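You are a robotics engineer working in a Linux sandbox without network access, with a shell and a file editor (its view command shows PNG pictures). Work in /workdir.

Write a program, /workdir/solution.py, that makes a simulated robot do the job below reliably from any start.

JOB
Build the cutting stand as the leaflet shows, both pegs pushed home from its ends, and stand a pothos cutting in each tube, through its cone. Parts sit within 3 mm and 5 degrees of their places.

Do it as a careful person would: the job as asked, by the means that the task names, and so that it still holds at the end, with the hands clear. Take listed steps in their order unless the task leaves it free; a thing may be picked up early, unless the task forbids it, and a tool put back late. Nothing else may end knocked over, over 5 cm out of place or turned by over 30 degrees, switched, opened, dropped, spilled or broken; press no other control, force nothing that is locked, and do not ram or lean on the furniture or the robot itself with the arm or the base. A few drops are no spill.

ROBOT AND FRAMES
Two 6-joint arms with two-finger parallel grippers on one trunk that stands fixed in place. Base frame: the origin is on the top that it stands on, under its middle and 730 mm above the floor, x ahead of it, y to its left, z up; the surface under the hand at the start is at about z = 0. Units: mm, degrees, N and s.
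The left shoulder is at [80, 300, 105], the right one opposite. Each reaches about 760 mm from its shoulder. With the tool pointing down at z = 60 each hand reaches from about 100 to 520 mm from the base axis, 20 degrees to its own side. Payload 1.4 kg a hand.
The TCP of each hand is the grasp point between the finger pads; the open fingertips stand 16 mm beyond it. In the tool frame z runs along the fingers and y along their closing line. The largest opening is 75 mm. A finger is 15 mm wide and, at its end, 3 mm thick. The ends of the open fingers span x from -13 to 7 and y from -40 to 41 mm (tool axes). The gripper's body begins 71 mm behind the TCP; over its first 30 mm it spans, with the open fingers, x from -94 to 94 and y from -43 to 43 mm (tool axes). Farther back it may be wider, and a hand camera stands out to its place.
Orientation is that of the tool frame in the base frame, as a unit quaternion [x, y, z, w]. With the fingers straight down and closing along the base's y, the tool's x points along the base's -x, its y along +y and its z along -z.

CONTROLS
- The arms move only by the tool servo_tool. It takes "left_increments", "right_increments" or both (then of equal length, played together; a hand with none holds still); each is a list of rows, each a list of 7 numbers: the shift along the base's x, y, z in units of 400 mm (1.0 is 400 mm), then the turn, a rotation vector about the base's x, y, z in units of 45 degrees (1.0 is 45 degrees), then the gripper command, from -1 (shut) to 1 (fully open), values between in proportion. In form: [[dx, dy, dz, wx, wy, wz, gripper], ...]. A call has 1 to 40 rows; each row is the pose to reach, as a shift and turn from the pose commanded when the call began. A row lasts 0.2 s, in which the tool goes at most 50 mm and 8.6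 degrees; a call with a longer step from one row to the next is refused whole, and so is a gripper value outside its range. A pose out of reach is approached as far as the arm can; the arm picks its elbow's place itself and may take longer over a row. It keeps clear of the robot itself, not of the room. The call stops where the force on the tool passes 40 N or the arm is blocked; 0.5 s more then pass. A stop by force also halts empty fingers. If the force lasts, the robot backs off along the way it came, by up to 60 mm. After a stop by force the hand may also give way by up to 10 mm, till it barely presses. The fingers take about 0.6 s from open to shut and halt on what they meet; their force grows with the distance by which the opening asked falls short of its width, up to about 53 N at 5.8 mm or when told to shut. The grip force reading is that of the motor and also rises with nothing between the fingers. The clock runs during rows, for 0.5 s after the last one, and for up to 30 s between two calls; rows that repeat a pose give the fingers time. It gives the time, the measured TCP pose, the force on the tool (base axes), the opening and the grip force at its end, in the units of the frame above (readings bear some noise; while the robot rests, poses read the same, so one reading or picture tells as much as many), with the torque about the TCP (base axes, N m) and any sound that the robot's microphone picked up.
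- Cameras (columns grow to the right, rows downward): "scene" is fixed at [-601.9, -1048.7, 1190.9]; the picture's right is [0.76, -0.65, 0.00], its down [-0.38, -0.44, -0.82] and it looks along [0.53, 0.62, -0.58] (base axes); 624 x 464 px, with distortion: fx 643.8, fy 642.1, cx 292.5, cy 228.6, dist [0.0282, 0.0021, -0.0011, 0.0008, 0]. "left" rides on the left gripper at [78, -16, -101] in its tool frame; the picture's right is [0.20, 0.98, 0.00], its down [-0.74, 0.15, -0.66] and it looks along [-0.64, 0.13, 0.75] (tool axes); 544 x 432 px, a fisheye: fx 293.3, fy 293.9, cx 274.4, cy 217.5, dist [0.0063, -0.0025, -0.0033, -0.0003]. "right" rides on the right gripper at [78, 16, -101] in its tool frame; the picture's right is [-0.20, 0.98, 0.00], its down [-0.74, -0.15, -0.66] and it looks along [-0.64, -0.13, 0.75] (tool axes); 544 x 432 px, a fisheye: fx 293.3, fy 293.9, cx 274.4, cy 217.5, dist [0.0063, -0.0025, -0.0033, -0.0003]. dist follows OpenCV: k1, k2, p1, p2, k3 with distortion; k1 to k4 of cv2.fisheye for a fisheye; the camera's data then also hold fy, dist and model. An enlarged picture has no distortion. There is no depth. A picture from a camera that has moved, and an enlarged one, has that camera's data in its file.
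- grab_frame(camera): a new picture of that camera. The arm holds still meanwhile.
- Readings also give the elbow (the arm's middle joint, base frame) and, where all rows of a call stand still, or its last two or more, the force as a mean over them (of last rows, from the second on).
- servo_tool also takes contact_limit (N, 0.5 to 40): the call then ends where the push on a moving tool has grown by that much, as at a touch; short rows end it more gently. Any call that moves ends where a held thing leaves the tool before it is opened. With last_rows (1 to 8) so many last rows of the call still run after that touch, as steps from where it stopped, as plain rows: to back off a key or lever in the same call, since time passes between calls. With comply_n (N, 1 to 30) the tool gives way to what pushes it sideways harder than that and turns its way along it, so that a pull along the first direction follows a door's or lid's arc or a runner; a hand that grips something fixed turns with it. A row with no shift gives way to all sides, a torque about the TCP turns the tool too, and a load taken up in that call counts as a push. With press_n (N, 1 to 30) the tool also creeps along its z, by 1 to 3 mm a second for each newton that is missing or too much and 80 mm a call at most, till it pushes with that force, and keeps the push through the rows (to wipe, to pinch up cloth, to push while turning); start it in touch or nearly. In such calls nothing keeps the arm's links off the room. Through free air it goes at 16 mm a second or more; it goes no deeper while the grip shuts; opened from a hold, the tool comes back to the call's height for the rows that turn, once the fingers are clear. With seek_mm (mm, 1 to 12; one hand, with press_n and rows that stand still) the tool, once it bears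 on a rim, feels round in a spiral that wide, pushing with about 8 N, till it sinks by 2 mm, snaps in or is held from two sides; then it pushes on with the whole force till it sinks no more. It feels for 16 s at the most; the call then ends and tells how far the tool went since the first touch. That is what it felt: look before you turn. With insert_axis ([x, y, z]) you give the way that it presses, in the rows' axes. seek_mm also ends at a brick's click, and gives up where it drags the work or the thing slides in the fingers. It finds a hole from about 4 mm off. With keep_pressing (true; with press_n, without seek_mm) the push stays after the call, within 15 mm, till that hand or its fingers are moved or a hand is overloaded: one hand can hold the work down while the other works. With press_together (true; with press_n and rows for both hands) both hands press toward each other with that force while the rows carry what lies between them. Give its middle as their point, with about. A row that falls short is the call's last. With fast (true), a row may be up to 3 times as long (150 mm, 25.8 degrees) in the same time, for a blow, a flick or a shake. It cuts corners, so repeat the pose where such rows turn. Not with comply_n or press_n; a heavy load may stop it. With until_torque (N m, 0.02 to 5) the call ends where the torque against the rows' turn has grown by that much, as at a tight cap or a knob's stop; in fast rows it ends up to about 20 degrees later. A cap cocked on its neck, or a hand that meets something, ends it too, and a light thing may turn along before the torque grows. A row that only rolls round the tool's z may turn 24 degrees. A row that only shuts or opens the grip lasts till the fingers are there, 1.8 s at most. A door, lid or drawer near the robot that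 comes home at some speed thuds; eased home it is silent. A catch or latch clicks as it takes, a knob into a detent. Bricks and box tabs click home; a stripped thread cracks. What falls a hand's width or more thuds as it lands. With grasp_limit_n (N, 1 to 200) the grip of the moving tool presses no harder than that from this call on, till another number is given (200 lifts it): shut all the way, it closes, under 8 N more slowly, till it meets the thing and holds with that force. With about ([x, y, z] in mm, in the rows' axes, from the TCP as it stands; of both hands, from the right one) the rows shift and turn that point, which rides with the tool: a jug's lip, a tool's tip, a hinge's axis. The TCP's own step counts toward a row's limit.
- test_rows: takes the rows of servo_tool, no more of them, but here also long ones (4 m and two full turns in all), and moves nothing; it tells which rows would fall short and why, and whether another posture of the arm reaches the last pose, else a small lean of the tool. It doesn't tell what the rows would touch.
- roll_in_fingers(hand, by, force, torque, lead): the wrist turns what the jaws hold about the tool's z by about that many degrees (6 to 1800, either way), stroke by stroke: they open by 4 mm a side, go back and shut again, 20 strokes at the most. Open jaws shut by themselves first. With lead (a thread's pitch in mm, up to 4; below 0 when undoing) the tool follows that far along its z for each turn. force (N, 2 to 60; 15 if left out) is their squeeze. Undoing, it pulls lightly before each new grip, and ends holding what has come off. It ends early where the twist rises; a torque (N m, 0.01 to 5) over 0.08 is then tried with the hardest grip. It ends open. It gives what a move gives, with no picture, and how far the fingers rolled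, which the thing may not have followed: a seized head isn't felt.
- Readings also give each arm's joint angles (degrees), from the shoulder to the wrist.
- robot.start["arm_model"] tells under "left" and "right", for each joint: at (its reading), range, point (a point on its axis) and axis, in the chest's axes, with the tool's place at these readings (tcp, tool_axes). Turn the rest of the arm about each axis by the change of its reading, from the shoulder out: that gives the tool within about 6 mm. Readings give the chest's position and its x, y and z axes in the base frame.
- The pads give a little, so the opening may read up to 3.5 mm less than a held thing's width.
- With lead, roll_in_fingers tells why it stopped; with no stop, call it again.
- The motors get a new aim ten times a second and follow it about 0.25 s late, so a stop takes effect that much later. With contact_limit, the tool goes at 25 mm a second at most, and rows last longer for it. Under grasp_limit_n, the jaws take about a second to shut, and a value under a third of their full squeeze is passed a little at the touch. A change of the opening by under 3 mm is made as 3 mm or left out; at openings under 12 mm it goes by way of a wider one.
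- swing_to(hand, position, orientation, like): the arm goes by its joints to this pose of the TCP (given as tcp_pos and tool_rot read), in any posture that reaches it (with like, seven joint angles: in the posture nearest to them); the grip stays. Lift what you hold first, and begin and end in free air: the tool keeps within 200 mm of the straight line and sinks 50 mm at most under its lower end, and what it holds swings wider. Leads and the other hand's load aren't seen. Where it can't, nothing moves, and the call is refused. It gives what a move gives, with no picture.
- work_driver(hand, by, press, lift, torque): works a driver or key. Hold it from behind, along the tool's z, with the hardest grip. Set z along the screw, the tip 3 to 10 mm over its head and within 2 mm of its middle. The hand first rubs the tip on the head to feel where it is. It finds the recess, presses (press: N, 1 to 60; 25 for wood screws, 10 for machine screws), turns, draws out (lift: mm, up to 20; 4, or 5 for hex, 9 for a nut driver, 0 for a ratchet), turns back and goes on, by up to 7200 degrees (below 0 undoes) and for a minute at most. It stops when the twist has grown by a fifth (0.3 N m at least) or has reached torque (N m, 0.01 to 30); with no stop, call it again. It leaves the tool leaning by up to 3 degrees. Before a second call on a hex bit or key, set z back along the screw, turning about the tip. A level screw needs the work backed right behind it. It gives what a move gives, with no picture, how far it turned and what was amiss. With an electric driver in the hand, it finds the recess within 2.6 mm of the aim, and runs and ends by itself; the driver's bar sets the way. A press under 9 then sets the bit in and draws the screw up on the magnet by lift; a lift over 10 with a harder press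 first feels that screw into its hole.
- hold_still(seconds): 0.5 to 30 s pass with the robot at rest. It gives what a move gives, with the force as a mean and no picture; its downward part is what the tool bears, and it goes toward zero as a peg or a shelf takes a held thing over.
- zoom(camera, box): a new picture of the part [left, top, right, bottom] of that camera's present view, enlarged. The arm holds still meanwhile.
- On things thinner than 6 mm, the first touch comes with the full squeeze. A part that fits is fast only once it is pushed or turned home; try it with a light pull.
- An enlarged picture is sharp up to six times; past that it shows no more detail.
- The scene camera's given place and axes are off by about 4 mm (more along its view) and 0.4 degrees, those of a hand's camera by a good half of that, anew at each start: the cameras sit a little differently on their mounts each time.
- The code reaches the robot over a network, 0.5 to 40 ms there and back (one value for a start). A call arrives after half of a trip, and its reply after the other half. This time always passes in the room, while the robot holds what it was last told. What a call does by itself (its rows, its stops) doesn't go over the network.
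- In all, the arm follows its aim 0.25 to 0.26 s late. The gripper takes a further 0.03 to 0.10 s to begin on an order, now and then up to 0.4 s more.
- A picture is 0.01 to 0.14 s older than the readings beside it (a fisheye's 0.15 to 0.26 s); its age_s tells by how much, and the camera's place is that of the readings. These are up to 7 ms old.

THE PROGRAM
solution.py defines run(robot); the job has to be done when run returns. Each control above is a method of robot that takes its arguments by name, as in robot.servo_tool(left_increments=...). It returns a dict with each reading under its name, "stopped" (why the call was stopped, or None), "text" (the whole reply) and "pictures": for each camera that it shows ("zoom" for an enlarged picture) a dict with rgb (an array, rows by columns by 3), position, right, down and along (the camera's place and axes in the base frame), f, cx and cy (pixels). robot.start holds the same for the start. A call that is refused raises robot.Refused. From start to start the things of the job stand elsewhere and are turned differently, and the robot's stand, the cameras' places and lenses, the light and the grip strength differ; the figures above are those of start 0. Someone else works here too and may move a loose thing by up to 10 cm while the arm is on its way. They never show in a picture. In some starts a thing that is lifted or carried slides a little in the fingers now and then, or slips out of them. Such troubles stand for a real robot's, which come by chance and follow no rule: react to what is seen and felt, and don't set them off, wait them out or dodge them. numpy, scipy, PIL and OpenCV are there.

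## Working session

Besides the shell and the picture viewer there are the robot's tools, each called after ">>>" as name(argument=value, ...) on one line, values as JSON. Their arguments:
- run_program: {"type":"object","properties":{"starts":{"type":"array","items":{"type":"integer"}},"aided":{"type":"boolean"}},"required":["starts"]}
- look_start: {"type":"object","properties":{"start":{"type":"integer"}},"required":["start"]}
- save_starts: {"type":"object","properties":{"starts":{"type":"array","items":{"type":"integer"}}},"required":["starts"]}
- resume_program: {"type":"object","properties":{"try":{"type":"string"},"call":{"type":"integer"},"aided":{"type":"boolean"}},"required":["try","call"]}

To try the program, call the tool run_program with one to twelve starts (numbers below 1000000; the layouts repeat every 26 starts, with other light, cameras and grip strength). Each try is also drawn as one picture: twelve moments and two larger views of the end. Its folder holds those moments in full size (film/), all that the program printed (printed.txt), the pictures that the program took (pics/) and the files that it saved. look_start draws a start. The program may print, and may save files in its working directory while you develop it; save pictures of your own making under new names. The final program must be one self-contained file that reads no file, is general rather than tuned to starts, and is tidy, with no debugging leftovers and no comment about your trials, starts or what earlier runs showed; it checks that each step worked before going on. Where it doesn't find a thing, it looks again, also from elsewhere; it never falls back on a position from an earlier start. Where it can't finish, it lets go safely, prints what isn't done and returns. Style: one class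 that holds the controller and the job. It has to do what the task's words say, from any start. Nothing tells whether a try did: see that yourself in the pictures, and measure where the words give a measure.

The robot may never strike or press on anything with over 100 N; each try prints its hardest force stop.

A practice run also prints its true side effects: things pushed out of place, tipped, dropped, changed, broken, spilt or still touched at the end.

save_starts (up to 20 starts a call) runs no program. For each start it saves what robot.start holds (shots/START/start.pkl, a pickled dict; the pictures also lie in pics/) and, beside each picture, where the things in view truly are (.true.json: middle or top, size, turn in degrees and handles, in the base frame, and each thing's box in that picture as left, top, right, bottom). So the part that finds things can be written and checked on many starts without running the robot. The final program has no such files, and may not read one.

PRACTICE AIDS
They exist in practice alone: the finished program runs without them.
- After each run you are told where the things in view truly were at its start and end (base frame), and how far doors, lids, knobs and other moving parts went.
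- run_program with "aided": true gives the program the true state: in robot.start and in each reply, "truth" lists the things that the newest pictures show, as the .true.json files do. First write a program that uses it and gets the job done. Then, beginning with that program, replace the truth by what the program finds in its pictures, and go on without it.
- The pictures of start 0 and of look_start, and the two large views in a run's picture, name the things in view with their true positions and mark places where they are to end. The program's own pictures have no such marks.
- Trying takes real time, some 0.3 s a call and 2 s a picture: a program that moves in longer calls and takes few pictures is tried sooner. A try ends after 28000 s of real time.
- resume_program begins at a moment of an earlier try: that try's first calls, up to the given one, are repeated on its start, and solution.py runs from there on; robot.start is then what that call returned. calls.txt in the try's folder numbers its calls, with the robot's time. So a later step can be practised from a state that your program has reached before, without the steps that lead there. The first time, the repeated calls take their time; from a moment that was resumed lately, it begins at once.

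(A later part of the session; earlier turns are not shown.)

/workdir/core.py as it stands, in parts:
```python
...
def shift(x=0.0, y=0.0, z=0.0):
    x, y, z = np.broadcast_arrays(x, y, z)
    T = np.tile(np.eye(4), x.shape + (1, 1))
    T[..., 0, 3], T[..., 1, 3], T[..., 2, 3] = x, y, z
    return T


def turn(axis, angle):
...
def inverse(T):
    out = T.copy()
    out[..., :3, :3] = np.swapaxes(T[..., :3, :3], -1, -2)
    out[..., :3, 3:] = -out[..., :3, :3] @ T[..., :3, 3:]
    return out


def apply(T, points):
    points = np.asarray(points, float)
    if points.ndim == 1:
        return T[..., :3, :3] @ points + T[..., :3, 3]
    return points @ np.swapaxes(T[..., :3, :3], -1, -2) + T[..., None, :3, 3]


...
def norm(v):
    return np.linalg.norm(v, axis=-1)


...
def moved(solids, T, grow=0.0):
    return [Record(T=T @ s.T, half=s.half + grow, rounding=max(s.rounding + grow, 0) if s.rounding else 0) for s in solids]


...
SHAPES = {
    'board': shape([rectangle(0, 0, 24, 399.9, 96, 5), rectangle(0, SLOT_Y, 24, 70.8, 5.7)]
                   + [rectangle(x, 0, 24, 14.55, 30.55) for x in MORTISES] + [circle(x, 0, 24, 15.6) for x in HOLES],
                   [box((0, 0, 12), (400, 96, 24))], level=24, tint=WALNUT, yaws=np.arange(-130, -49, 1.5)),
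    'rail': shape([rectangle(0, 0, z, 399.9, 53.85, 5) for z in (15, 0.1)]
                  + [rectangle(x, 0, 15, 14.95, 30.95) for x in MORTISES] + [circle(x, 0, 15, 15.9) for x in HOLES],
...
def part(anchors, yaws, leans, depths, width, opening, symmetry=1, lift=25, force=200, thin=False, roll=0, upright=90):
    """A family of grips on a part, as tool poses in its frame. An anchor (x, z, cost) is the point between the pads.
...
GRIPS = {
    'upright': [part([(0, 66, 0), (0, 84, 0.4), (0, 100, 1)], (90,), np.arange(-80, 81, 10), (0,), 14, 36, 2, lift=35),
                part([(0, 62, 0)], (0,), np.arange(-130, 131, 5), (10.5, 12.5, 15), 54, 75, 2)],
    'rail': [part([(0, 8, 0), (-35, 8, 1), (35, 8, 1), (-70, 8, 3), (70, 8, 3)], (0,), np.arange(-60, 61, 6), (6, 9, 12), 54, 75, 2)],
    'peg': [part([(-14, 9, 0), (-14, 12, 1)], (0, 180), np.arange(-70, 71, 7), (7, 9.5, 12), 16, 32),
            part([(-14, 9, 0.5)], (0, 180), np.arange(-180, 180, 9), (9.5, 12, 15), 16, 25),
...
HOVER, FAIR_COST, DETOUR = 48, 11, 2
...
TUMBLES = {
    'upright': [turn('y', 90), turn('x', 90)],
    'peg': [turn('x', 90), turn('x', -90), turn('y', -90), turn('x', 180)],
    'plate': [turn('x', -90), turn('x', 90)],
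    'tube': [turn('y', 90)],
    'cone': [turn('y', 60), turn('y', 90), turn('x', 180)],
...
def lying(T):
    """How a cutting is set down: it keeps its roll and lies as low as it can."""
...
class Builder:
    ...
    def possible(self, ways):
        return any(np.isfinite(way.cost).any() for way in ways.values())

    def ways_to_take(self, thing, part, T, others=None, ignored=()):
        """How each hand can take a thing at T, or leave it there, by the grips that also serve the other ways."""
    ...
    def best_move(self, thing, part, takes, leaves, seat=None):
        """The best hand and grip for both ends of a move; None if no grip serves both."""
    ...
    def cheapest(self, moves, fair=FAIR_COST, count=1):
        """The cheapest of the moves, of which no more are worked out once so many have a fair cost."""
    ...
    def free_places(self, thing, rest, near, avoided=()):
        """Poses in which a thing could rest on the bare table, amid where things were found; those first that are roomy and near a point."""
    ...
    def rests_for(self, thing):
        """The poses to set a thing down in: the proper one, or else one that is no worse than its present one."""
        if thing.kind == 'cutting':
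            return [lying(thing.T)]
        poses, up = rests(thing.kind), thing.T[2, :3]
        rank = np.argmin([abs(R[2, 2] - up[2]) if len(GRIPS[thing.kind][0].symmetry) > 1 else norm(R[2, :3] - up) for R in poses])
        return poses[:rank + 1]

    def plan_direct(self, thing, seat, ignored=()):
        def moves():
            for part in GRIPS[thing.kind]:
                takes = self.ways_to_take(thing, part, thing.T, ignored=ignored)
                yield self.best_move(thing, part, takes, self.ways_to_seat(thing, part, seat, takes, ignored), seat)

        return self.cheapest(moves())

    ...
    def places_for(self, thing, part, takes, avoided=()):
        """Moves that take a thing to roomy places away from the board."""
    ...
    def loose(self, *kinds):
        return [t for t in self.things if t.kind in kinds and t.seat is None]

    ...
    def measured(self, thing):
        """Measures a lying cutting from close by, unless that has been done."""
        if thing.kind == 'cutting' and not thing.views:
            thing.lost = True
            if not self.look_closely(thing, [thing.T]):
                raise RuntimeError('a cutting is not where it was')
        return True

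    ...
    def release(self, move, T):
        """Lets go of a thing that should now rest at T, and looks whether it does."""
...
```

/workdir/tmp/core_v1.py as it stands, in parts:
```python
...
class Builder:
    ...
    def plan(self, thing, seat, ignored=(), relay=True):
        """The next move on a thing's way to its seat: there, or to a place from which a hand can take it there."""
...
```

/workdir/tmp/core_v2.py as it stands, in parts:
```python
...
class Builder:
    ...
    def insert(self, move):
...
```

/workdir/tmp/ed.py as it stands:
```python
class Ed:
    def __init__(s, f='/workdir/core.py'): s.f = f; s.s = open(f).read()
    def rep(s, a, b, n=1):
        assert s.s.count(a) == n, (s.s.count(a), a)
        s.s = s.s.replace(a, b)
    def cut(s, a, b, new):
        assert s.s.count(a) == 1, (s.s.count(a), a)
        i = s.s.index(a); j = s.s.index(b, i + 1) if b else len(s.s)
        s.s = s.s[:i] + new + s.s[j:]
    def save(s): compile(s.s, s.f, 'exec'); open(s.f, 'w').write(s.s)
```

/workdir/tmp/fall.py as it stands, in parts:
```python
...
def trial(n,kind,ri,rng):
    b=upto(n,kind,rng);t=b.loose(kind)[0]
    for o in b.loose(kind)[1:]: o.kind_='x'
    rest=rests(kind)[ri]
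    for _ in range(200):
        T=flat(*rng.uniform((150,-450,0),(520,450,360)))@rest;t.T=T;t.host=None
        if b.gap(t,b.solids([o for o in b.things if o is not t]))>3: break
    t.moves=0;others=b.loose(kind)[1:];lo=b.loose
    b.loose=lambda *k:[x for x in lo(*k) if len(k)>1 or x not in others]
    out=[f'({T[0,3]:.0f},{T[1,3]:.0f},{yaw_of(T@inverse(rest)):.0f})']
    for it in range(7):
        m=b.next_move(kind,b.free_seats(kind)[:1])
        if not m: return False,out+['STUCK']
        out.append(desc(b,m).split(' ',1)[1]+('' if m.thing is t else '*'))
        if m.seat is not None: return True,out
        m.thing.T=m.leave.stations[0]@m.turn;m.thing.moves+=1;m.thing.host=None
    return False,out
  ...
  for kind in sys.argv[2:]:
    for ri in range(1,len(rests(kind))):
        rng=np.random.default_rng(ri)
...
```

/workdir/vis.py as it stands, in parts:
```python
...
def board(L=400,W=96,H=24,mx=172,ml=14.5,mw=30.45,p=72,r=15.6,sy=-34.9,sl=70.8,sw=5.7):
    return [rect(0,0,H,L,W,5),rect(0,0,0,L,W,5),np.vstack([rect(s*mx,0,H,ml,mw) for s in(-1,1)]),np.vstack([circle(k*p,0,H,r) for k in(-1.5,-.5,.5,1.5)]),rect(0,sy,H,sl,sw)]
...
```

```bash
cd /workdir; python3 - <<'E'
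import sys
sys.path.insert(0,'/workdir/tmp')
from ed import Ed
e=Ed()
e.cut("\n\ndef rests(kind):","def lying(T):",'''# The hand cannot always turn a part all the way. Let go of in one of these poses, so high, it topples into the rest of that number.
TOPPLES = {
    'peg': [(turn('x', 24), 0, 0), (turn('x', -24), 0, 0), (turn('x', 114), 0, 1), (turn('x', -114), 0, 2)],
    'plate': [(turn('x', -18), 26, 1)],
    'cone': [(turn('y', 108), 0, 2)],
}


def on_origin(kind, R, height=0):
    points = apply(R, SHAPES[kind].edges[:, :3])
    return shift(*(0, 0, height) - (points.min(0) + points.max(0) * (1, 1, 0)) * (0.5, 0.5, 1)) @ R


def rests(kind):
    """The poses in which a thing can rest on the origin, the proper one first."""
    return [np.eye(4)] + [on_origin(kind, R) for R in TUMBLES.get(kind, ())]


def toppled(kind, T):
    """Where a thing comes to rest that is let go of at T."""
    for R, height, rank in TOPPLES.get(kind, ()):
        if np.allclose(R[2, :3], T[2, :3]):
            return T @ inverse(on_origin(kind, R, height)) @ rests(kind)[rank]
    return T


''')
e.cut("    def rests_for(self, thing):","    def plan_direct(",'''    def rests_for(self, thing):
        """The poses to let go of a thing in: the proper one, or else one that leaves it no worse than it lies."""
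        kind, up = thing.kind, thing.T[2, :3]
        if kind == 'cutting':
            return [lying(thing.T)]
        rank = np.argmin([abs(R[2, 2] - up[2]) if len(GRIPS[kind][0].symmetry) > 1 else norm(R[2, :3] - up) for R in rests(kind)])
        topples = [(goal, on_origin(kind, R, height)) for R, height, goal in TOPPLES.get(kind, ()) if goal < rank]
        return [T for _, T in sorted(list(enumerate(rests(kind)[:rank + 1])) + topples, key=lambda option: option[0])]

''')
e.cut("    def places_for(self, thing, part, takes, avoided=()):","    def loose(self",'''    def places_for(self, thing, part, takes, rest, avoided=()):
        """A move that takes a thing to a roomy place away from the board."""
        avoided = moved(SHAPES['board'].solids, self.board.T, 50) + list(avoided)
        places = self.free_places(thing, rest, (330, 1.3 * thing.T[1, 3]), avoided) if self.possible(takes) else ()
        return self.cheapest((self.best_move(thing, part, takes, self.ways_to_take(thing, part, T, takes)) for T in places), count=3)

    def plan_aside(self, thing, avoided=(), ignored=()):
        """A move that takes a thing elsewhere and puts it as nearly right as can be."""
        self.measured(thing)
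        takes = [(part, self.ways_to_take(thing, part, thing.T, ignored=ignored)) for part in GRIPS[thing.kind]]
        moves = (self.cheapest(self.places_for(thing, part, ways, rest, avoided) for part, ways in takes) for rest in self.rests_for(thing))
        return next(filter(None, moves), None)

''')
e.rep("""        move = self.cheapest(plan(thing, seat, others) for plan in (self.plan_direct, self.plan_relay))
        if not move:
""","""        move = self.cheapest(plan(thing, seat, others) for plan in (self.plan_direct, self.plan_relay)) or self.plan_aside(thing, (), others)
        if not move:
""")
e.rep("""        arm.move = self.places_for(thing, part, takes) or Record(**{**vars(move), 'leave': move.take, 'turn': np.eye(4), 'seat': None})
""","""        moves = (self.places_for(thing, part, takes, rest) for rest in self.rests_for(thing))
        arm.move = next(filter(None, moves), Record(**{**vars(move), 'leave': move.take, 'turn': np.eye(4), 'seat': None}))
""")
e.rep("self.release(move, place @ move.turn)","self.release(move, toppled(move.thing.kind, place) @ move.turn)")
e.save()
E
cd tmp; sed -i 's/m.thing.T=m.leave.stations\[0\]@m.turn/m.thing.T=toppled(m.thing.kind,m.leave.stations[0])@m.turn/' fall.py
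sed -i 's/for ri in range(1,len(rests(kind))):/kind,ris=kind.split(":")\n    for ri in map(int,ris):/' fall.py
(timeout 570 python3 fall.py 6 cone:3 plate:12 > a.txt 2>&1 & timeout 570 python3 fall.py 4 peg:124 upright:2 > b.txt 2>&1; wait); cat a.txt b.txt | cut -c1-200
```

```text
cone 3 0 OK  (238,271,-150) | l0 c7 L90>(179,-154)* | l1 c11 L160>(283,588) | l0 c9 L80 12s
cone 3 1 OK  (185,-60,172) | r0 c2 L20>(421,-226)* | l1 c11 L150>(219,-78) | r0 c6 L80 19s
cone 3 5 OK  (422,-348,141) | l0 c4 L75>(144,20)* | r1 c11 L150>(261,-422) | r0 c5 L60 11s
cone 3 9 OK  (423,411,102) | l0 c3 L75>(439,286)* | l1 c11 L150>(376,466) | l0 c7 L80 17s
cone 3 12 OK  (510,-181,113) | r1 c16 L150>(199,-416) | r0 c6 L80 9s
cone 3 14 OK  (288,-368,-122) | l0 c5 L105>(114,148)* | r1 c11 L150>(254,-348) | r0 c5 L60 9s
plate 1 0 OK  (156,244,-166) | l0 c7 L90>(255,-38)* | r0 c3 L90>(219,-284)* | l1 c8 L60 6s
plate 1 1 BAD (287,265,109) | STUCK 0s
plate 1 5 OK  (327,-316,145) | l0 c4 L75>(99,-129)* | r0 c3 L90>(134,-246)* | r0 c3 L30>(555,-568)* | r0 c2 L10>(421,-433)* | r1 c8 L60 17s
plate 1 9 OK  (209,-214,-90) | r1 c6 L90>(331,-371) | r1 c10 L60 2s
plate 1 12 BAD (252,-29,-7) | r1 c6 L90>(191,-118) | r1 c6 L90>(181,-121) | r1 c6 L90>(178,-121) | r1 c6 L90>(179,-143) | STUCK 13s
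plate 1 14 OK  (249,-321,-11) | l0 c6 L105>(265,263)* | r0 c2 L20>(356,-408)* | r1 c10 L60 4s
plate 2 0 BAD (262,-175,-67) | l0 c7 L90>(255,-38)* | r1 c6 L90>(239,-209) | r1 c6 L90>(274,-211) | r1 c6 L90>(280,-200) | r1 c6 L90>(351,-239) | STUCK 14s
plate 2 1 BAD (200,88,-98) | l1 c6 L90>(222,152) | l1 c6 L90>(234,185) | l1 c6 L90>(253,225) | l1 c6 L90>(240,178) | STUCK 15s
plate 2 5 BAD (303,138,152) | l0 c4 L75>(99,-129)* | l1 c10 L95>(244,283) | l1 c6 L90>(269,272) | l1 c6 L90>(273,277) | l1 c6 L90>(268,262) | STUCK 17s
plate 2 9 BAD (399,414,-114) | l0 c3 L40>(570,454)* | l1 c6 L90>(436,448) | l0 c3 L60>(261,-85)* | l1 c6 L90>(273,365) | l1 c6 L90>(355,371) | l1 c6 L90>(305,360) | STUCK 22s
plate 2 12 BAD (282,-291,125) | STUCK 0s
plate 2 14 BAD (355,355,-81) | l0 c6 L105>(265,263)* | l0 c2 L30>(271,124)* | l0 c3 L20>(230,395)* | l1 c6 L90>(322,535) | l1 c6 L90>(334,544) | l1 c6 L90>(294,569) | l1 c6 L90>(319,570) 29s
peg 1 0 OK  (273,-65,-62) | l0 c7 L90>(180,-54)* | r0 c4 L0>(221,-415)* | l2 c6 L72>(214,-188) | r0 c8 L0>(242,-135) | l0 c6 L0 13s
peg 1 1 OK  (300,53,10) | r2 c6 L45>(210,73) | r0 c5 L35 4s
peg 1 5 OK  (256,-36,48) | l0 c4 L75>(99,-129)* | r0 c5 L105>(489,-577)* | r2 c5 L90>(241,-32) | r2 c7 L54>(193,-103) | r0 c5 L7 22s
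peg 1 9 OK  (291,-267,94) | r2 c8 L117>(376,-403) | r2 c11 L72>(360,-426) | r0 c5 L7 9s
peg 2 0 OK  (265,276,33) | l0 c7 L90>(255,-38)* | l0 c3 L30>(325,446)* | l0 c4 L10>(153,197)* | l2 c7 L63>(242,529) | l0 c9 L0>(270,337) | l0 c6 L35 20s
peg 2 1 OK  (163,-198,-123) | r2 c6 L63>(423,-230) | r0 c9 L0>(284,18) | l0 c6 L7 7s
peg 2 5 OK  (198,-57,-119) | l0 c4 L75>(114,148)* | r0 c2 L10>(367,-403)* | r2 c6 L72>(201,15) | l0 c6 L14 15s
peg 2 9 OK  (305,112,-12) | l0 c2 L30>(378,418)* | l0 c2 L30>(154,25)* | l2 c7 L63>(273,130) | r0 c10 L14 19s
peg 4 0 OK  (339,429,29) | l0 c7 L90>(255,-38)* | l0 c2 L30>(292,600)* | l2 c24 L153>(219,552) | l0 c3 L40>(527,606)* | l2 c7 L72>(303,595) | l0 c9 L7>(273,565) | l0 c6 L42 24s
peg 4 1 OK  (375,-111,-71) | r2 c8 L135>(249,-112) | r2 c7 L63>(293,-177) | l0 c6 L42 10s
peg 4 5 OK  (327,-63,-76) | l0 c4 L75>(99,-129)* | r0 c3 L90>(224,-484)* | r2 c11 L135>(184,-77) | r2 c7 L72>(204,-68) | r0 c5 L7 30s
peg 4 9 OK  (494,-290,-141) | r1 c9 L144>(346,-439) | r2 c10 L153>(265,-434) | r0 c2 L30>(478,-608)* | r2 c7 L72>(289,-532) | r0 c9 L14>(268,-380) | r0 c6 L49 25s
upright 2 0 OK  (218,-234,-123) | l0 c7 L90>(207,43)* | r0 c4 L60 3s
upright 2 1 OK  (335,-366,156) | r0 c3 L30>(505,-361)* | r0 c6 L80>(176,101) | l0 c2 L20 10s
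upright 2 5 BAD (226,-226,-42) | l0 c4 L75>(228,195)* | STUCK 3s
upright 2 9 OK  (446,280,-128) | l0 c10 L50>(150,29) | r0 c3 L30 1s
```

```bash
cd /workdir; python3 - <<'E'
import sys
sys.path.insert(0,'/workdir/tmp')
from ed import Ed
e=Ed()
e.rep("part([(0, 22, 1)], (90,), np.arange(-135, 136, 5)","part([(0, 22, 1)], (90, 270), np.arange(-135, 136, 5)")
e.rep("[(turn('x', -18), 26, 1)]","[(turn('x', -15), 36, 1)]")
e.rep("moves < 4","moves < MOST_MOVES",3)
e.rep("HOVER, FAIR_COST, DETOUR = 48, 11, 2","HOVER, FAIR_COST, DETOUR, MOST_MOVES = 48, 11, 2, 6")
e.save()
E
cd tmp; (timeout 280 python3 fall.py 6 plate:1 > a.txt 2>&1 & timeout 280 python3 fall.py 4 plate:2 > b.txt 2>&1; wait); cat a.txt b.txt | cut -c1-200; cd ..
```

```text
plate 1 0 OK  (156,244,-166) | l0 c7 L90>(255,-38)* | r0 c3 L90>(291,-244)* | l1 c8 L60 6s
plate 1 1 OK  (287,265,109) | l1 c6 L90>(259,396) | l0 c3 L20>(364,588)* | l1 c16 L60 8s
plate 1 5 OK  (327,-316,145) | l0 c4 L75>(99,-129)* | r0 c3 L90>(231,-286)* | r0 c3 L10>(419,-422)* | r0 c3 L30>(550,-579)* | r1 c8 L60 14s
plate 1 9 OK  (209,-214,-90) | r1 c6 L90>(278,-365) | r1 c8 L60 2s
plate 1 12 OK  (252,-29,-7) | r1 c6 L90>(203,-151) | r1 c6 L90>(190,-156) | r1 c6 L90>(175,-127) | r1 c6 L85>(190,-221) | l1 c9 L60 13s
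plate 1 14 OK  (249,-321,-11) | l0 c6 L105>(265,263)* | r0 c2 L20>(346,-407)* | r1 c10 L60 5s
plate 2 0 BAD (262,-175,-67) | l0 c7 L90>(255,-38)* | r1 c6 L90>(337,-260) | r1 c6 L90>(212,-258) | r1 c6 L90>(309,-251) | r1 c6 L90>(300,-417) | r1 c6 L90>(332,-461) | r1 c6 L90>(233,-414) 23s
plate 2 1 BAD (200,88,-98) | l1 c6 L90>(245,176) | l1 c6 L90>(250,116) | l1 c6 L90>(254,161) | l1 c6 L90>(253,188) | l1 c6 L90>(198,157) | l1 c6 L90>(207,160) | STUCK 28s
plate 2 5 BAD (303,138,152) | l0 c4 L75>(99,-129)* | l1 c10 L95>(315,276) | l1 c6 L90>(276,279) | l1 c6 L90>(251,291) | l1 c6 L90>(231,287) | l0 c4 L90>(431,234)* | l1 c6 L95>(328,371) 26s
plate 2 9 BAD (399,414,-114) | l0 c2 L30>(283,165)* | l1 c6 L90>(251,321) | l0 c4 L60>(613,374)* | l1 c6 L90>(354,370) | l1 c6 L90>(324,360) | l1 c6 L90>(351,383) | l0 c2 L30>(457,448)* 29s
```

>>> run_program(starts=[158,162,166,169,171,173,175,177,178,179])

```text
start 158: the program ran to its end; ended at 2624 s after 1123 calls; force stops 0; side effects: pc cutting0 broken; picture: runs/032_start158/film.png
truly, at the start (base frame, mm): walnut base board middle [382.0, -69.0, 12.0], turned -90.0 degrees; walnut rail middle [265.0, -60.0, 8.0], turned -88.0 degrees; walnut upright middle [511.0, -326.0, 64.0], turned -90.0 degrees; locking peg middle [422.0, 408.0, 9.0], turned -97.0 degrees; walnut upright middle [511.0, -386.0, 64.0], turned -90.0 degrees; locking peg middle [224.0, -429.0, 9.0], turned -36.0 degrees; brass name plate middle [512.0, -461.0, 28.0], turned -90.0 degrees; glass tube middle [459.0, 534.0, 53.0], turned 52.0 degrees; ceramic cone middle [495.0, -248.0, 15.0], turned -63.0 degrees; pothos cutting middle [600.0, 338.0, 27.0], turned 24.0 degrees; glass tube middle [490.0, -25.0, 53.0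], turned -75.0 degrees; ceramic cone middle [434.0, -450.0, 15.0], turned -68.0 degrees; pothos cutting middle [624.0, 342.0, 20.0], turned -49.0 degrees; glass tube middle [208.0, 177.0, 53.0], turned -63.0 degrees; ceramic cone middle [433.0, -348.0, 15.0], turned -131.0 degrees; pothos cutting middle [240.0, 328.0, 15.0], turned 142.0 degrees
truly, at the end (base frame, mm): walnut base board middle [381.0, -68.0, 12.0], turned -90.0 degrees; walnut rail middle [381.0, -68.0, 94.0], turned -90.0 degrees; walnut upright middle [382.0, 104.0, 66.0], turned -90.0 degrees; locking peg middle [381.0, 108.0, 110.0], turned 91.0 degrees; walnut upright middle [381.0, -240.0, 66.0], turned -90.0 degrees; locking peg middle [380.0, -244.0, 110.0], turned -91.0 degrees; brass name plate middle [346.0, -68.0, 30.0], turned -90.0 degrees; glass tube middle [381.0, 40.0, 71.0], turned -24.0 degrees; ceramic cone middle [380.0, 40.0, 126.0], turned -93.0 degrees; pothos cutting middle [350.0, 38.0, 132.0], turned 94.0 degrees; glass tube middle [381.0, -104.0, 71.0], turned -76.0 degrees; ceramic cone middle [379.0, -176.0, 126.0], turned -55.0 degrees; pothos cutting middle [354.0, -20.0, 133.0], turned 65.0 degrees; glass tube middle [381.0, -33.0, 71.0], turned -94.0 degrees; ceramic cone middle [381.0, -103.0, 126.0], turned -103.0 degrees; pothos cutting middle [408.0, -166.0, 133.0], turned -70.0 degrees
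cone: the cone is not where it was
The stand is built and the cuttings stand in it.

start 162: the program ran to its end; ended at 4278 s after 1918 calls; force stops 0; side effects: none; picture: runs/032_start162/film.png
truly, at the start (base frame, mm): walnut base board middle [413.0, 250.0, 12.0], turned -90.0 degrees; walnut rail middle [308.0, 319.0, 8.0], turned 85.0 degrees; walnut upright middle [506.0, -11.0, 64.0], turned -83.0 degrees; locking peg middle [495.0, 259.0, 9.0], turned -61.0 degrees; walnut upright middle [513.0, -70.0, 64.0], turned -83.0 degrees; locking peg middle [406.0, -270.0, 9.0], turned 65.0 degrees; brass name plate middle [523.0, -145.0, 28.0], turned -83.0 degrees; glass tube middle [500.0, 773.0, 53.0], turned -94.0 degrees; ceramic cone middle [165.0, 84.0, 15.0], turned 140.0 degrees; pothos cutting middle [155.0, 688.0, 15.0], turned -65.0 degrees; glass tube middle [702.0, 634.0, 53.0], turned 170.0 degrees; ceramic cone middle [305.0, -227.0, 15.0], turned -180.0 degrees; pothos cutting middle [145.0, 566.0, 15.0], turned -33.0 degrees; glass tube middle [617.0, 573.0, 53.0], turned -15.0 degrees; ceramic cone middle [686.0, -31.0, 15.0], turned 115.0 degrees; pothos cutting middle [316.0, 663.0, 15.0], turned -56.0 degrees
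truly, at the end (base frame, mm): walnut base board middle [412.0, 249.0, 12.0], turned -90.0 degrees; walnut rail middle [411.0, 250.0, 94.0], turned -90.0 degrees; walnut upright middle [411.0, 422.0, 66.0], turned -90.0 degrees; locking peg middle [411.0, 426.0, 110.0], turned 91.0 degrees; walnut upright middle [412.0, 78.0, 66.0], turned -90.0 degrees; locking peg middle [412.0, 74.0, 110.0], turned -90.0 degrees; brass name plate middle [377.0, 249.0, 30.0], turned -90.0 degrees; glass tube middle [411.0, 286.0, 71.0], turned -140.0 degrees; ceramic cone middle [411.0, 358.0, 126.0], turned -146.0 degrees; pothos cutting middle [439.0, 369.0, 133.0], turned -70.0 degrees; glass tube middle [411.0, 357.0, 71.0], turned 154.0 degrees; ceramic cone middle [411.0, 141.0, 126.0], turned -150.0 degrees; pothos cutting middle [383.0, 152.0, 133.0], turned 71.0 degrees; glass tube middle [412.0, 141.0, 71.0], turned -75.0 degrees; ceramic cone middle [411.0, 286.0, 126.0], turned 179.0 degrees; pothos cutting middle [400.0, 314.0, 133.0], turned 21.0 degrees
tube: the tube is not where it was
cutting: the fingers missed the cutting
cutting: the fingers missed the cutting
The stand is built and the cuttings stand in it.

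start 166: the program ran to its end; ended at 2524 s after 1033 calls; force stops 0; side effects: none; picture: runs/032_start166/film.png
truly, at the start (base frame, mm): walnut base board middle [454.0, -156.0, 12.0], turned -94.0 degrees; walnut rail middle [310.0, -126.0, 8.0], turned -101.0 degrees; walnut upright middle [551.0, -428.0, 64.0], turned -58.0 degrees; locking peg middle [518.0, 385.0, 9.0], turned -126.0 degrees; walnut upright middle [583.0, -479.0, 64.0], turned -58.0 degrees; locking peg middle [467.0, -563.0, 9.0], turned 44.0 degrees; brass name plate middle [624.0, -542.0, 28.0], turned -58.0 degrees; glass tube middle [432.0, 86.0, 53.0], turned 79.0 degrees; ceramic cone middle [382.0, -493.0, 15.0], turned 58.0 degrees; pothos cutting middle [650.0, 245.0, 15.0], turned -37.0 degrees; glass tube middle [417.0, 298.0, 53.0], turned -115.0 degrees; ceramic cone middle [136.0, -171.0, 15.0], turned -66.0 degrees; pothos cutting middle [634.0, 317.0, 15.0], turned 151.0 degrees; glass tube middle [277.0, 397.0, 53.0], turned 67.0 degrees; ceramic cone middle [220.0, -492.0, 15.0], turned 91.0 degrees; pothos cutting middle [221.0, 176.0, 15.0], turned 60.0 degrees
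truly, at the end (base frame, mm): walnut base board middle [453.0, -157.0, 12.0], turned -94.0 degrees; walnut rail middle [453.0, -157.0, 94.0], turned -94.0 degrees; walnut upright middle [465.0, 15.0, 66.0], turned -94.0 degrees; locking peg middle [465.0, 19.0, 110.0], turned 86.0 degrees; walnut upright middle [441.0, -329.0, 66.0], turned -94.0 degrees; locking peg middle [440.0, -333.0, 110.0], turned -95.0 degrees; brass name plate middle [418.0, -155.0, 30.0], turned -94.0 degrees; glass tube middle [445.0, -265.0, 71.0], turned 45.0 degrees; ceramic cone middle [450.0, -192.0, 126.0], turned 116.0 degrees; pothos cutting middle [485.0, -34.0, 133.0], turned -58.0 degrees; glass tube middle [455.0, -121.0, 71.0], turned -164.0 degrees; ceramic cone middle [460.0, -50.0, 126.0], turned -24.0 degrees; pothos cutting middle [457.0, -163.0, 132.0], turned -13.0 degrees; glass tube middle [461.0, -50.0, 71.0], turned 17.0 degrees; ceramic cone middle [444.0, -265.0, 126.0], turned 147.0 degrees; pothos cutting middle [467.0, -246.0, 134.0], turned -50.0 degrees
plate: the right arm cannot reach that far
cone: the cone is not where it was
The stand is built and the cuttings stand in it.

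start 169: the program ran to its end; ended at 3271 s after 1351 calls; force stops 0; side effects: none; picture: runs/032_start169/film.png
truly, at the start (base frame, mm): walnut base board middle [363.0, 0.0, 12.0], turned -90.0 degrees; walnut rail middle [239.0, -28.0, 8.0], turned -94.0 degrees; walnut upright middle [445.0, -291.0, 64.0], turned -88.0 degrees; locking peg middle [148.0, 281.0, 9.0], turned -168.0 degrees; walnut upright middle [447.0, -351.0, 64.0], turned -88.0 degrees; locking peg middle [156.0, -344.0, 9.0], turned -113.0 degrees; brass name plate middle [449.0, -426.0, 28.0], turned -88.0 degrees; glass tube middle [337.0, 353.0, 53.0], turned -162.0 degrees; ceramic cone middle [633.0, -233.0, 15.0], turned -116.0 degrees; pothos cutting middle [412.0, 569.0, 20.0], turned -82.0 degrees; ceramic cone middle [289.0, -482.0, 15.0], turned -84.0 degrees; pothos cutting middle [108.0, 489.0, 50.0], turned -85.0 degrees; glass tube middle [230.0, 365.0, 53.0], turned -9.0 degrees; ceramic cone middle [307.0, -361.0, 15.0], turned 22.0 degrees; pothos cutting middle [482.0, 336.0, 7.0], turned -3.0 degrees; glass tube middle [372.0, 273.0, 53.0], turned 104.0 degrees
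truly, at the end (base frame, mm): walnut base board middle [363.0, 0.0, 12.0], turned -90.0 degrees; walnut rail middle [363.0, 1.0, 94.0], turned -90.0 degrees; walnut upright middle [363.0, 172.0, 66.0], turned -90.0 degrees; locking peg middle [363.0, 177.0, 110.0], turned 90.0 degrees; walnut upright middle [363.0, -172.0, 66.0], turned -90.0 degrees; locking peg middle [363.0, -175.0, 110.0], turned -90.0 degrees; brass name plate middle [328.0, 0.0, 30.0], turned -90.0 degrees; glass tube middle [363.0, 36.0, 71.0], turned 142.0 degrees; ceramic cone middle [362.0, 37.0, 126.0], turned -125.0 degrees; pothos cutting middle [386.0, 127.0, 133.0], turned -51.0 degrees; glass tube middle [363.0, 108.0, 71.0], turned -82.0 degrees; ceramic cone middle [363.0, -108.0, 126.0], turned -23.0 degrees; pothos cutting middle [336.0, 43.0, 138.0], turned 73.0 degrees; glass tube middle [363.0, -107.0, 71.0], turned -98.0 degrees; ceramic cone middle [362.0, -35.0, 126.0], turned 84.0 degrees; pothos cutting middle [390.0, -47.0, 133.0], turned -113.0 degrees
cutting: the right arm finds no free way
cutting: the cutting is not where it was
The stand is built and the cuttings stand in it.

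start 171: the program ran to its end; ended at 2945 s after 1243 calls; force stops 0; side effects: none; picture: runs/032_start171/film.png
truly, at the start (base frame, mm): walnut base board middle [403.0, -56.0, 12.0], turned -90.0 degrees; walnut rail middle [309.0, -43.0, 8.0], turned -89.0 degrees; walnut upright middle [596.0, -325.0, 64.0], turned -104.0 degrees; locking peg middle [203.0, 208.0, 9.0], turned -41.0 degrees; walnut upright middle [582.0, -384.0, 64.0], turned -104.0 degrees; locking peg middle [278.0, -315.0, 9.0], turned -41.0 degrees; brass name plate middle [565.0, -457.0, 28.0], turned -104.0 degrees; glass tube middle [433.0, 476.0, 53.0], turned -37.0 degrees; ceramic cone middle [392.0, -312.0, 15.0], turned 159.0 degrees; pothos cutting middle [594.0, 438.0, 15.0], turned -51.0 degrees; glass tube middle [260.0, 478.0, 53.0], turned -51.0 degrees; ceramic cone middle [301.0, -384.0, 15.0], turned -154.0 degrees; pothos cutting middle [602.0, 263.0, 16.0], turned 115.0 degrees; glass tube middle [342.0, 196.0, 53.0], turned -44.0 degrees; ceramic cone middle [429.0, -539.0, 15.0], turned -11.0 degrees; pothos cutting middle [421.0, 303.0, 7.0], turned -11.0 degrees
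truly, at the end (base frame, mm): walnut base board middle [402.0, -56.0, 12.0], turned -90.0 degrees; walnut rail middle [401.0, -56.0, 94.0], turned -90.0 degrees; walnut upright middle [402.0, -228.0, 66.0], turned -90.0 degrees; locking peg middle [401.0, -233.0, 110.0], turned -90.0 degrees; brass name plate middle [367.0, -56.0, 30.0], turned -91.0 degrees; glass tube middle [402.0, -20.0, 71.0], turned -113.0 degrees; ceramic cone middle [401.0, 52.0, 126.0], turned 128.0 degrees; pothos cutting middle [418.0, 75.0, 136.0], turned -37.0 degrees; glass tube middle [401.0, 51.0, 71.0], turned -127.0 degrees; ceramic cone middle [402.0, -20.0, 126.0], turned -14.0 degrees; pothos cutting middle [385.0, -138.0, 132.0], turned 33.0 degrees; glass tube middle [401.0, -165.0, 71.0], turned -90.0 degrees; ceramic cone middle [401.0, -164.0, 126.0], turned 31.0 degrees; pothos cutting middle [377.0, -75.0, 136.0], turned 56.0 degrees; glass tube middle [402.0, -91.0, 71.0], turned 69.0 degrees; ceramic cone middle [401.0, -91.0, 126.0], turned -74.0 degrees
cone: the cone slipped out of the right hand
cone: the cone is not where it was
cutting: a cutting is not where it was
cutting: the cutting is not where it was
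The stand is built and the cuttings stand in it.

start 173: the program ran to its end; ended at 1539 s after 623 calls; force stops 0; side effects: none; picture: runs/032_start173/film.png
truly, at the start (base frame, mm): walnut base board middle [443.0, -68.0, 12.0], turned -84.0 degrees; walnut rail middle [302.0, 23.0, 8.0], turned -98.0 degrees; walnut upright middle [572.0, -332.0, 64.0], turned -67.0 degrees; locking peg middle [183.0, 159.0, 9.0], turned -23.0 degrees; walnut upright middle [595.0, -387.0, 64.0], turned -67.0 degrees; locking peg middle [355.0, -456.0, 9.0], turned 107.0 degrees; brass name plate middle [625.0, -455.0, 28.0], turned -67.0 degrees; glass tube middle [607.0, 213.0, 53.0], turned 75.0 degrees; ceramic cone middle [295.0, -261.0, 15.0], turned -127.0 degrees; pothos cutting middle [449.0, 345.0, 15.0], turned -62.0 degrees; glass tube middle [595.0, 302.0, 53.0], turned 139.0 degrees; ceramic cone middle [454.0, -550.0, 15.0], turned 44.0 degrees; pothos cutting middle [394.0, 471.0, 15.0], turned -125.0 degrees; glass tube middle [429.0, 199.0, 53.0], turned -69.0 degrees; ceramic cone middle [370.0, -345.0, 15.0], turned 63.0 degrees; pothos cutting middle [582.0, 465.0, 15.0], turned 113.0 degrees
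truly, at the end (base frame, mm): walnut base board middle [442.0, -68.0, 12.0], turned -84.0 degrees; walnut rail middle [442.0, -68.0, 94.0], turned -84.0 degrees; walnut upright middle [423.0, 103.0, 66.0], turned -84.0 degrees; locking peg middle [423.0, 107.0, 110.0], turned 96.0 degrees; walnut upright middle [460.0, -239.0, 66.0], turned -84.0 degrees; locking peg middle [461.0, -243.0, 110.0], turned -84.0 degrees; brass name plate middle [404.0, -46.0, 27.0], turned -92.0 degrees; glass tube middle [607.0, 213.0, 53.0], turned 75.0 degrees; ceramic cone middle [295.0, -261.0, 15.0], turned -127.0 degrees; pothos cutting middle [449.0, 345.0, 15.0], turned -62.0 degrees; glass tube middle [595.0, 302.0, 53.0], turned 139.0 degrees; ceramic cone middle [453.0, -552.0, 15.0], turned 44.0 degrees; pothos cutting middle [394.0, 471.0, 15.0], turned -125.0 degrees; glass tube middle [429.0, 199.0, 53.0], turned -69.0 degrees; ceramic cone middle [370.0, -345.0, 15.0], turned 63.0 degrees; pothos cutting middle [582.0, 465.0, 15.0], turned 113.0 degrees
plate: the plate slipped out of the right hand
plate: the board cannot be found
plate: the board cannot be found
plate: row 1 steps farther than a row can; nothing moved
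plate: row 1 steps farther than a row can; nothing moved
abort: ['the plate slipped out of the right hand', 'the board cannot be found', 'the board cannot be found', 'row 1 steps farther than a row can; nothing moved', 'row 1 steps farther than a row can; nothing moved', 'row 1 steps farther than a row can; nothing moved']

start 175: the program ran to its end; ended at 2415 s after 1033 calls; force stops 0; side effects: none; picture: runs/032_start175/film.png
truly, at the start (base frame, mm): walnut base board middle [387.0, 13.0, 12.0], turned -92.0 degrees; walnut rail middle [288.0, 0.0, 8.0], turned -90.0 degrees; walnut upright middle [539.0, -266.0, 64.0], turned -90.0 degrees; locking peg middle [169.0, 136.0, 9.0], turned 1.0 degrees; walnut upright middle [539.0, -326.0, 64.0], turned -90.0 degrees; locking peg middle [247.0, -454.0, 9.0], turned 159.0 degrees; brass name plate middle [539.0, -401.0, 28.0], turned -90.0 degrees; glass tube middle [383.0, 463.0, 53.0], turned -4.0 degrees; ceramic cone middle [431.0, -261.0, 15.0], turned 78.0 degrees; pothos cutting middle [390.0, 320.0, 2.0], turned 37.0 degrees; glass tube middle [211.0, 292.0, 53.0], turned -99.0 degrees; ceramic cone middle [468.0, -500.0, 15.0], turned 12.0 degrees; pothos cutting middle [389.0, 587.0, 15.0], turned -106.0 degrees; glass tube middle [590.0, 405.0, 53.0], turned 32.0 degrees; ceramic cone middle [176.0, -162.0, 15.0], turned -63.0 degrees; pothos cutting middle [304.0, 367.0, 2.0], turned -88.0 degrees
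truly, at the end (base frame, mm): walnut base board middle [386.0, 13.0, 12.0], turned -92.0 degrees; walnut rail middle [385.0, 13.0, 94.0], turned -92.0 degrees; walnut upright middle [392.0, 185.0, 66.0], turned -92.0 degrees; locking peg middle [392.0, 189.0, 110.0], turned 88.0 degrees; walnut upright middle [379.0, -159.0, 66.0], turned -92.0 degrees; locking peg middle [379.0, -163.0, 110.0], turned -92.0 degrees; brass name plate middle [350.0, 14.0, 30.0], turned -92.0 degrees; glass tube middle [389.0, 121.0, 71.0], turned -66.0 degrees; ceramic cone middle [387.0, 50.0, 126.0], turned 107.0 degrees; pothos cutting middle [412.0, -14.0, 133.0], turned -74.0 degrees; glass tube middle [384.0, -23.0, 71.0], turned -130.0 degrees; ceramic cone middle [382.0, -96.0, 126.0], turned 72.0 degrees; pothos cutting middle [384.0, 150.0, 133.0], turned 7.0 degrees; glass tube middle [387.0, 50.0, 71.0], turned -14.0 degrees; ceramic cone middle [388.0, 121.0, 126.0], turned -19.0 degrees; pothos cutting middle [416.0, 57.0, 133.0], turned -77.0 degrees
The stand is built and the cuttings stand in it.

start 177: the program ran to its end; ended at 261 s after 151 calls; force stops 0; side effects: none; picture: runs/032_start177/film.png
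truly, at the start (base frame, mm): walnut base board middle [432.0, -71.0, 12.0], turned -91.0 degrees; walnut rail middle [210.0, -23.0, 8.0], turned -82.0 degrees; walnut upright middle [555.0, -340.0, 64.0], turned -75.0 degrees; locking peg middle [321.0, 31.0, 9.0], turned 33.0 degrees; walnut upright middle [571.0, -398.0, 64.0], turned -75.0 degrees; locking peg middle [229.0, -350.0, 9.0], turned 153.0 degrees; brass name plate middle [590.0, -470.0, 28.0], turned -75.0 degrees; glass tube middle [300.0, 234.0, 53.0], turned -41.0 degrees; ceramic cone middle [316.0, -267.0, 15.0], turned 167.0 degrees; pothos cutting middle [458.0, 526.0, 15.0], turned -120.0 degrees; glass tube middle [182.0, 242.0, 53.0], turned -44.0 degrees; ceramic cone middle [355.0, -514.0, 15.0], turned -84.0 degrees; pothos cutting middle [316.0, 406.0, 19.0], turned -79.0 degrees; glass tube middle [363.0, 247.0, 53.0], turned 171.0 degrees; ceramic cone middle [414.0, -332.0, 15.0], turned -22.0 degrees; pothos cutting middle [250.0, 444.0, 20.0], turned -166.0 degrees
truly, at the end (base frame, mm): walnut base board middle [432.0, -71.0, 12.0], turned -91.0 degrees; walnut rail middle [210.0, -23.0, 8.0], turned -82.0 degrees; walnut upright middle [555.0, -340.0, 64.0], turned -75.0 degrees; locking peg middle [321.0, 31.0, 9.0], turned 33.0 degrees; walnut upright middle [571.0, -398.0, 64.0], turned -75.0 degrees; locking peg middle [229.0, -350.0, 9.0], turned 153.0 degrees; brass name plate middle [590.0, -470.0, 28.0], turned -75.0 degrees; glass tube middle [300.0, 234.0, 53.0], turned -41.0 degrees; ceramic cone middle [316.0, -267.0, 15.0], turned 167.0 degrees; pothos cutting middle [458.0, 526.0, 15.0], turned -120.0 degrees; glass tube middle [182.0, 242.0, 53.0],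 turned -44.0 degrees; ceramic cone middle [355.0, -514.0, 15.0], turned -84.0 degrees; pothos cutting middle [316.0, 406.0, 19.0], turned -79.0 degrees; glass tube middle [363.0, 247.0, 53.0], turned 171.0 degrees; ceramic cone middle [414.0, -332.0, 15.0], turned -22.0 degrees; pothos cutting middle [250.0, 444.0, 20.0], turned -166.0 degrees
upright: row 1 steps farther than a row can; nothing moved
upright: row 1 steps farther than a row can; nothing moved
abort: ['row 1 steps farther than a row can; nothing moved', 'row 1 steps farther than a row can; nothing moved', 'row 1 steps farther than a row can; nothing moved']

start 178: the program ran to its end; ended at 1357 s after 573 calls; force stops 0; side effects: none; picture: runs/032_start178/film.png
truly, at the start (base frame, mm): walnut base board middle [353.0, -215.0, 12.0], turned -92.0 degrees; walnut rail middle [186.0, -194.0, 8.0], turned -94.0 degrees; walnut upright middle [492.0, -459.0, 64.0], turned -94.0 degrees; locking peg middle [344.0, 340.0, 9.0], turned 131.0 degrees; walnut upright middle [488.0, -519.0, 64.0], turned -94.0 degrees; locking peg middle [259.0, -209.0, 9.0], turned -76.0 degrees; brass name plate middle [483.0, -594.0, 28.0], turned -94.0 degrees; glass tube middle [582.0, 56.0, 53.0], turned -34.0 degrees; ceramic cone middle [68.0, -463.0, 15.0], turned -153.0 degrees; pothos cutting middle [459.0, 432.0, 20.0], turned 73.0 degrees; glass tube middle [240.0, 211.0, 53.0], turned -58.0 degrees; ceramic cone middle [351.0, -690.0, 15.0], turned -44.0 degrees; pothos cutting middle [401.0, 151.0, 20.0], turned 0.0 degrees; glass tube middle [213.0, 114.0, 53.0], turned 154.0 degrees; ceramic cone middle [586.0, -535.0, 15.0], turned -124.0 degrees; pothos cutting middle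 [548.0, 265.0, 15.0], turned 16.0 degrees
truly, at the end (base frame, mm): walnut base board middle [353.0, -215.0, 12.0], turned -92.0 degrees; walnut rail middle [353.0, -215.0, 94.0], turned 88.0 degrees; walnut upright middle [360.0, -43.0, 66.0], turned -92.0 degrees; locking peg middle [360.0, -38.0, 110.0], turned 88.0 degrees; walnut upright middle [346.0, -387.0, 66.0], turned -92.0 degrees; locking peg middle [346.0, -391.0, 110.0], turned -93.0 degrees; brass name plate middle [459.0, -74.0, 3.0], turned 103.0 degrees; glass tube middle [582.0, 56.0, 53.0], turned -34.0 degrees; ceramic cone middle [68.0, -463.0, 15.0], turned -153.0 degrees; pothos cutting middle [459.0, 432.0, 20.0], turned 73.0 degrees; glass tube middle [240.0, 211.0, 53.0], turned -58.0 degrees; ceramic cone middle [351.0, -690.0, 15.0], turned -44.0 degrees; pothos cutting middle [401.0, 151.0, 20.0], turned 0.0 degrees; glass tube middle [213.0, 114.0, 53.0], turned 154.0 degrees; ceramic cone middle [586.0, -535.0, 15.0], turned -124.0 degrees; pothos cutting middle [548.0, 265.0, 15.0], turned 16.0 degrees
plate: the plate slipped out of the right hand
plate: no plate can be brought to its seat
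plate: no plate can be brought to its seat
abort: ['the plate slipped out of the right hand', 'no plate can be brought to its seat', 'no plate can be brought to its seat', 'no plate can be brought to its seat']

start 179: the program ran to its end; ended at 3097 s after 1324 calls; force stops 0; side effects: none; picture: runs/032_start179/film.png
truly, at the start (base frame, mm): walnut base board middle [362.0, -75.0, 12.0], turned -89.0 degrees; walnut rail middle [259.0, -51.0, 8.0], turned -89.0 degrees; walnut upright middle [469.0, -307.0, 64.0], turned -89.0 degrees; locking peg middle [220.0, 298.0, 9.0], turned -26.0 degrees; walnut upright middle [470.0, -367.0, 64.0], turned -89.0 degrees; locking peg middle [190.0, -438.0, 9.0], turned -114.0 degrees; brass name plate middle [472.0, -442.0, 28.0], turned -89.0 degrees; glass tube middle [131.0, 30.0, 53.0], turned 152.0 degrees; ceramic cone middle [565.0, -331.0, 15.0], turned 68.0 degrees; pothos cutting middle [409.0, 381.0, 15.0], turned -127.0 degrees; glass tube middle [216.0, 224.0, 53.0], turned 24.0 degrees; ceramic cone middle [87.0, -57.0, 15.0], turned 34.0 degrees; pothos cutting middle [334.0, 544.0, 15.0], turned 33.0 degrees; glass tube middle [446.0, 37.0, 53.0], turned -90.0 degrees; ceramic cone middle [359.0, -419.0, 15.0], turned -64.0 degrees; pothos cutting middle [296.0, 223.0, 21.0], turned -61.0 degrees
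truly, at the end (base frame, mm): walnut base board middle [361.0, -74.0, 12.0], turned -90.0 degrees; walnut rail middle [361.0, -74.0, 94.0], turned -90.0 degrees; walnut upright middle [360.0, 98.0, 66.0], turned -90.0 degrees; locking peg middle [360.0, 103.0, 110.0], turned 91.0 degrees; walnut upright middle [362.0, -246.0, 66.0], turned -90.0 degrees; locking peg middle [361.0, -251.0, 110.0], turned -90.0 degrees; brass name plate middle [326.0, -74.0, 30.0], turned -90.0 degrees; glass tube middle [362.0, -182.0, 71.0], turned 92.0 degrees; ceramic cone middle [361.0, -38.0, 126.0], turned 115.0 degrees; pothos cutting middle [341.0, -16.0, 132.0], turned 41.0 degrees; glass tube middle [362.0, -38.0, 71.0], turned -6.0 degrees; ceramic cone middle [360.0, 34.0, 126.0], turned -40.0 degrees; pothos cutting middle [386.0, 49.0, 133.0], turned -59.0 degrees; glass tube middle [361.0, -110.0, 71.0], turned -105.0 degrees; ceramic cone middle [361.0, -182.0, 126.0], turned -32.0 degrees; pothos cutting middle [336.0, -128.0, 133.0], turned 124.0 degrees
cone: the cone is not where it was
cone: the cone is not where it was
cutting: the fingers missed the cutting
cutting: the fingers missed the cutting
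The stand is built and the cuttings stand in it.
```

```bash
cd /workdir; tail -50 tmp/mem.txt | awk '{print $1,$4,$8,$9}' | tr '\n' ';'; echo; grep -E "===|FAILED|REFUSED|REPLY" runs/032_start177/log.txt | cut -c1-600 | head -20; tail -5 runs/032_start177/calls.txt | cut -c1-200
```

```text
[146 190s] REFUSED servo_tool row 1 steps farther than a row can; nothing moved {'right_increments': [[0.0888044976543194, -0.05950523004606104, -0.054811846096624636, -0.009019810714828772, -0.30252109408276434, 0.000201079746415335, 1.0]]}
[146 190s] === TROUBLE row 1 steps farther than a row can; nothing moved ['survey', 'take_stock', 'take_stock', 'scan', 'scan', 'tour', 'g', 'go', 'follow', 'command', 'f', 'call', '_answer']
[147 192s] REFUSED servo_tool row 1 steps farther than a row can; nothing moved {'right_increments': [[0.09035328393212076, -0.0608233492778616, -0.054791995676546607, -0.009253024013817744, -0.30480745650549085, -0.002809548856961529, 1.0]]}
[147 192s] === TROUBLE row 1 steps farther than a row can; nothing moved ['take_stock', 'take_stock', 'scan', 'scan', 'tour', 'park', 'g', 'go', 'follow', 'command', 'f', 'call', '_answer']
[148 194s] REFUSED servo_tool row 1 steps farther than a row can; nothing moved {'right_increments': [[0.0903554803076971, -0.06082586359758224, -0.05477154992116141, -0.009240341920658882, -0.30486634203045876, -0.002814138478505869, 1.0]]}
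[148 194s] === TROUBLE row 1 steps farther than a row can; nothing moved ['take_stock', 'take_stock', 'scan', 'scan', 'tour', 'park', 'g', 'go', 'follow', 'command', 'f', 'call', '_answer']
144 255.1 s servo_tool
145 256.1 s hold_still
146 256.2 s zoom
147 257.2 s hold_still
148 259.5 s hold_stilltail: cannot open 'tmp/mem.txt' for reading: No such file or directory
```

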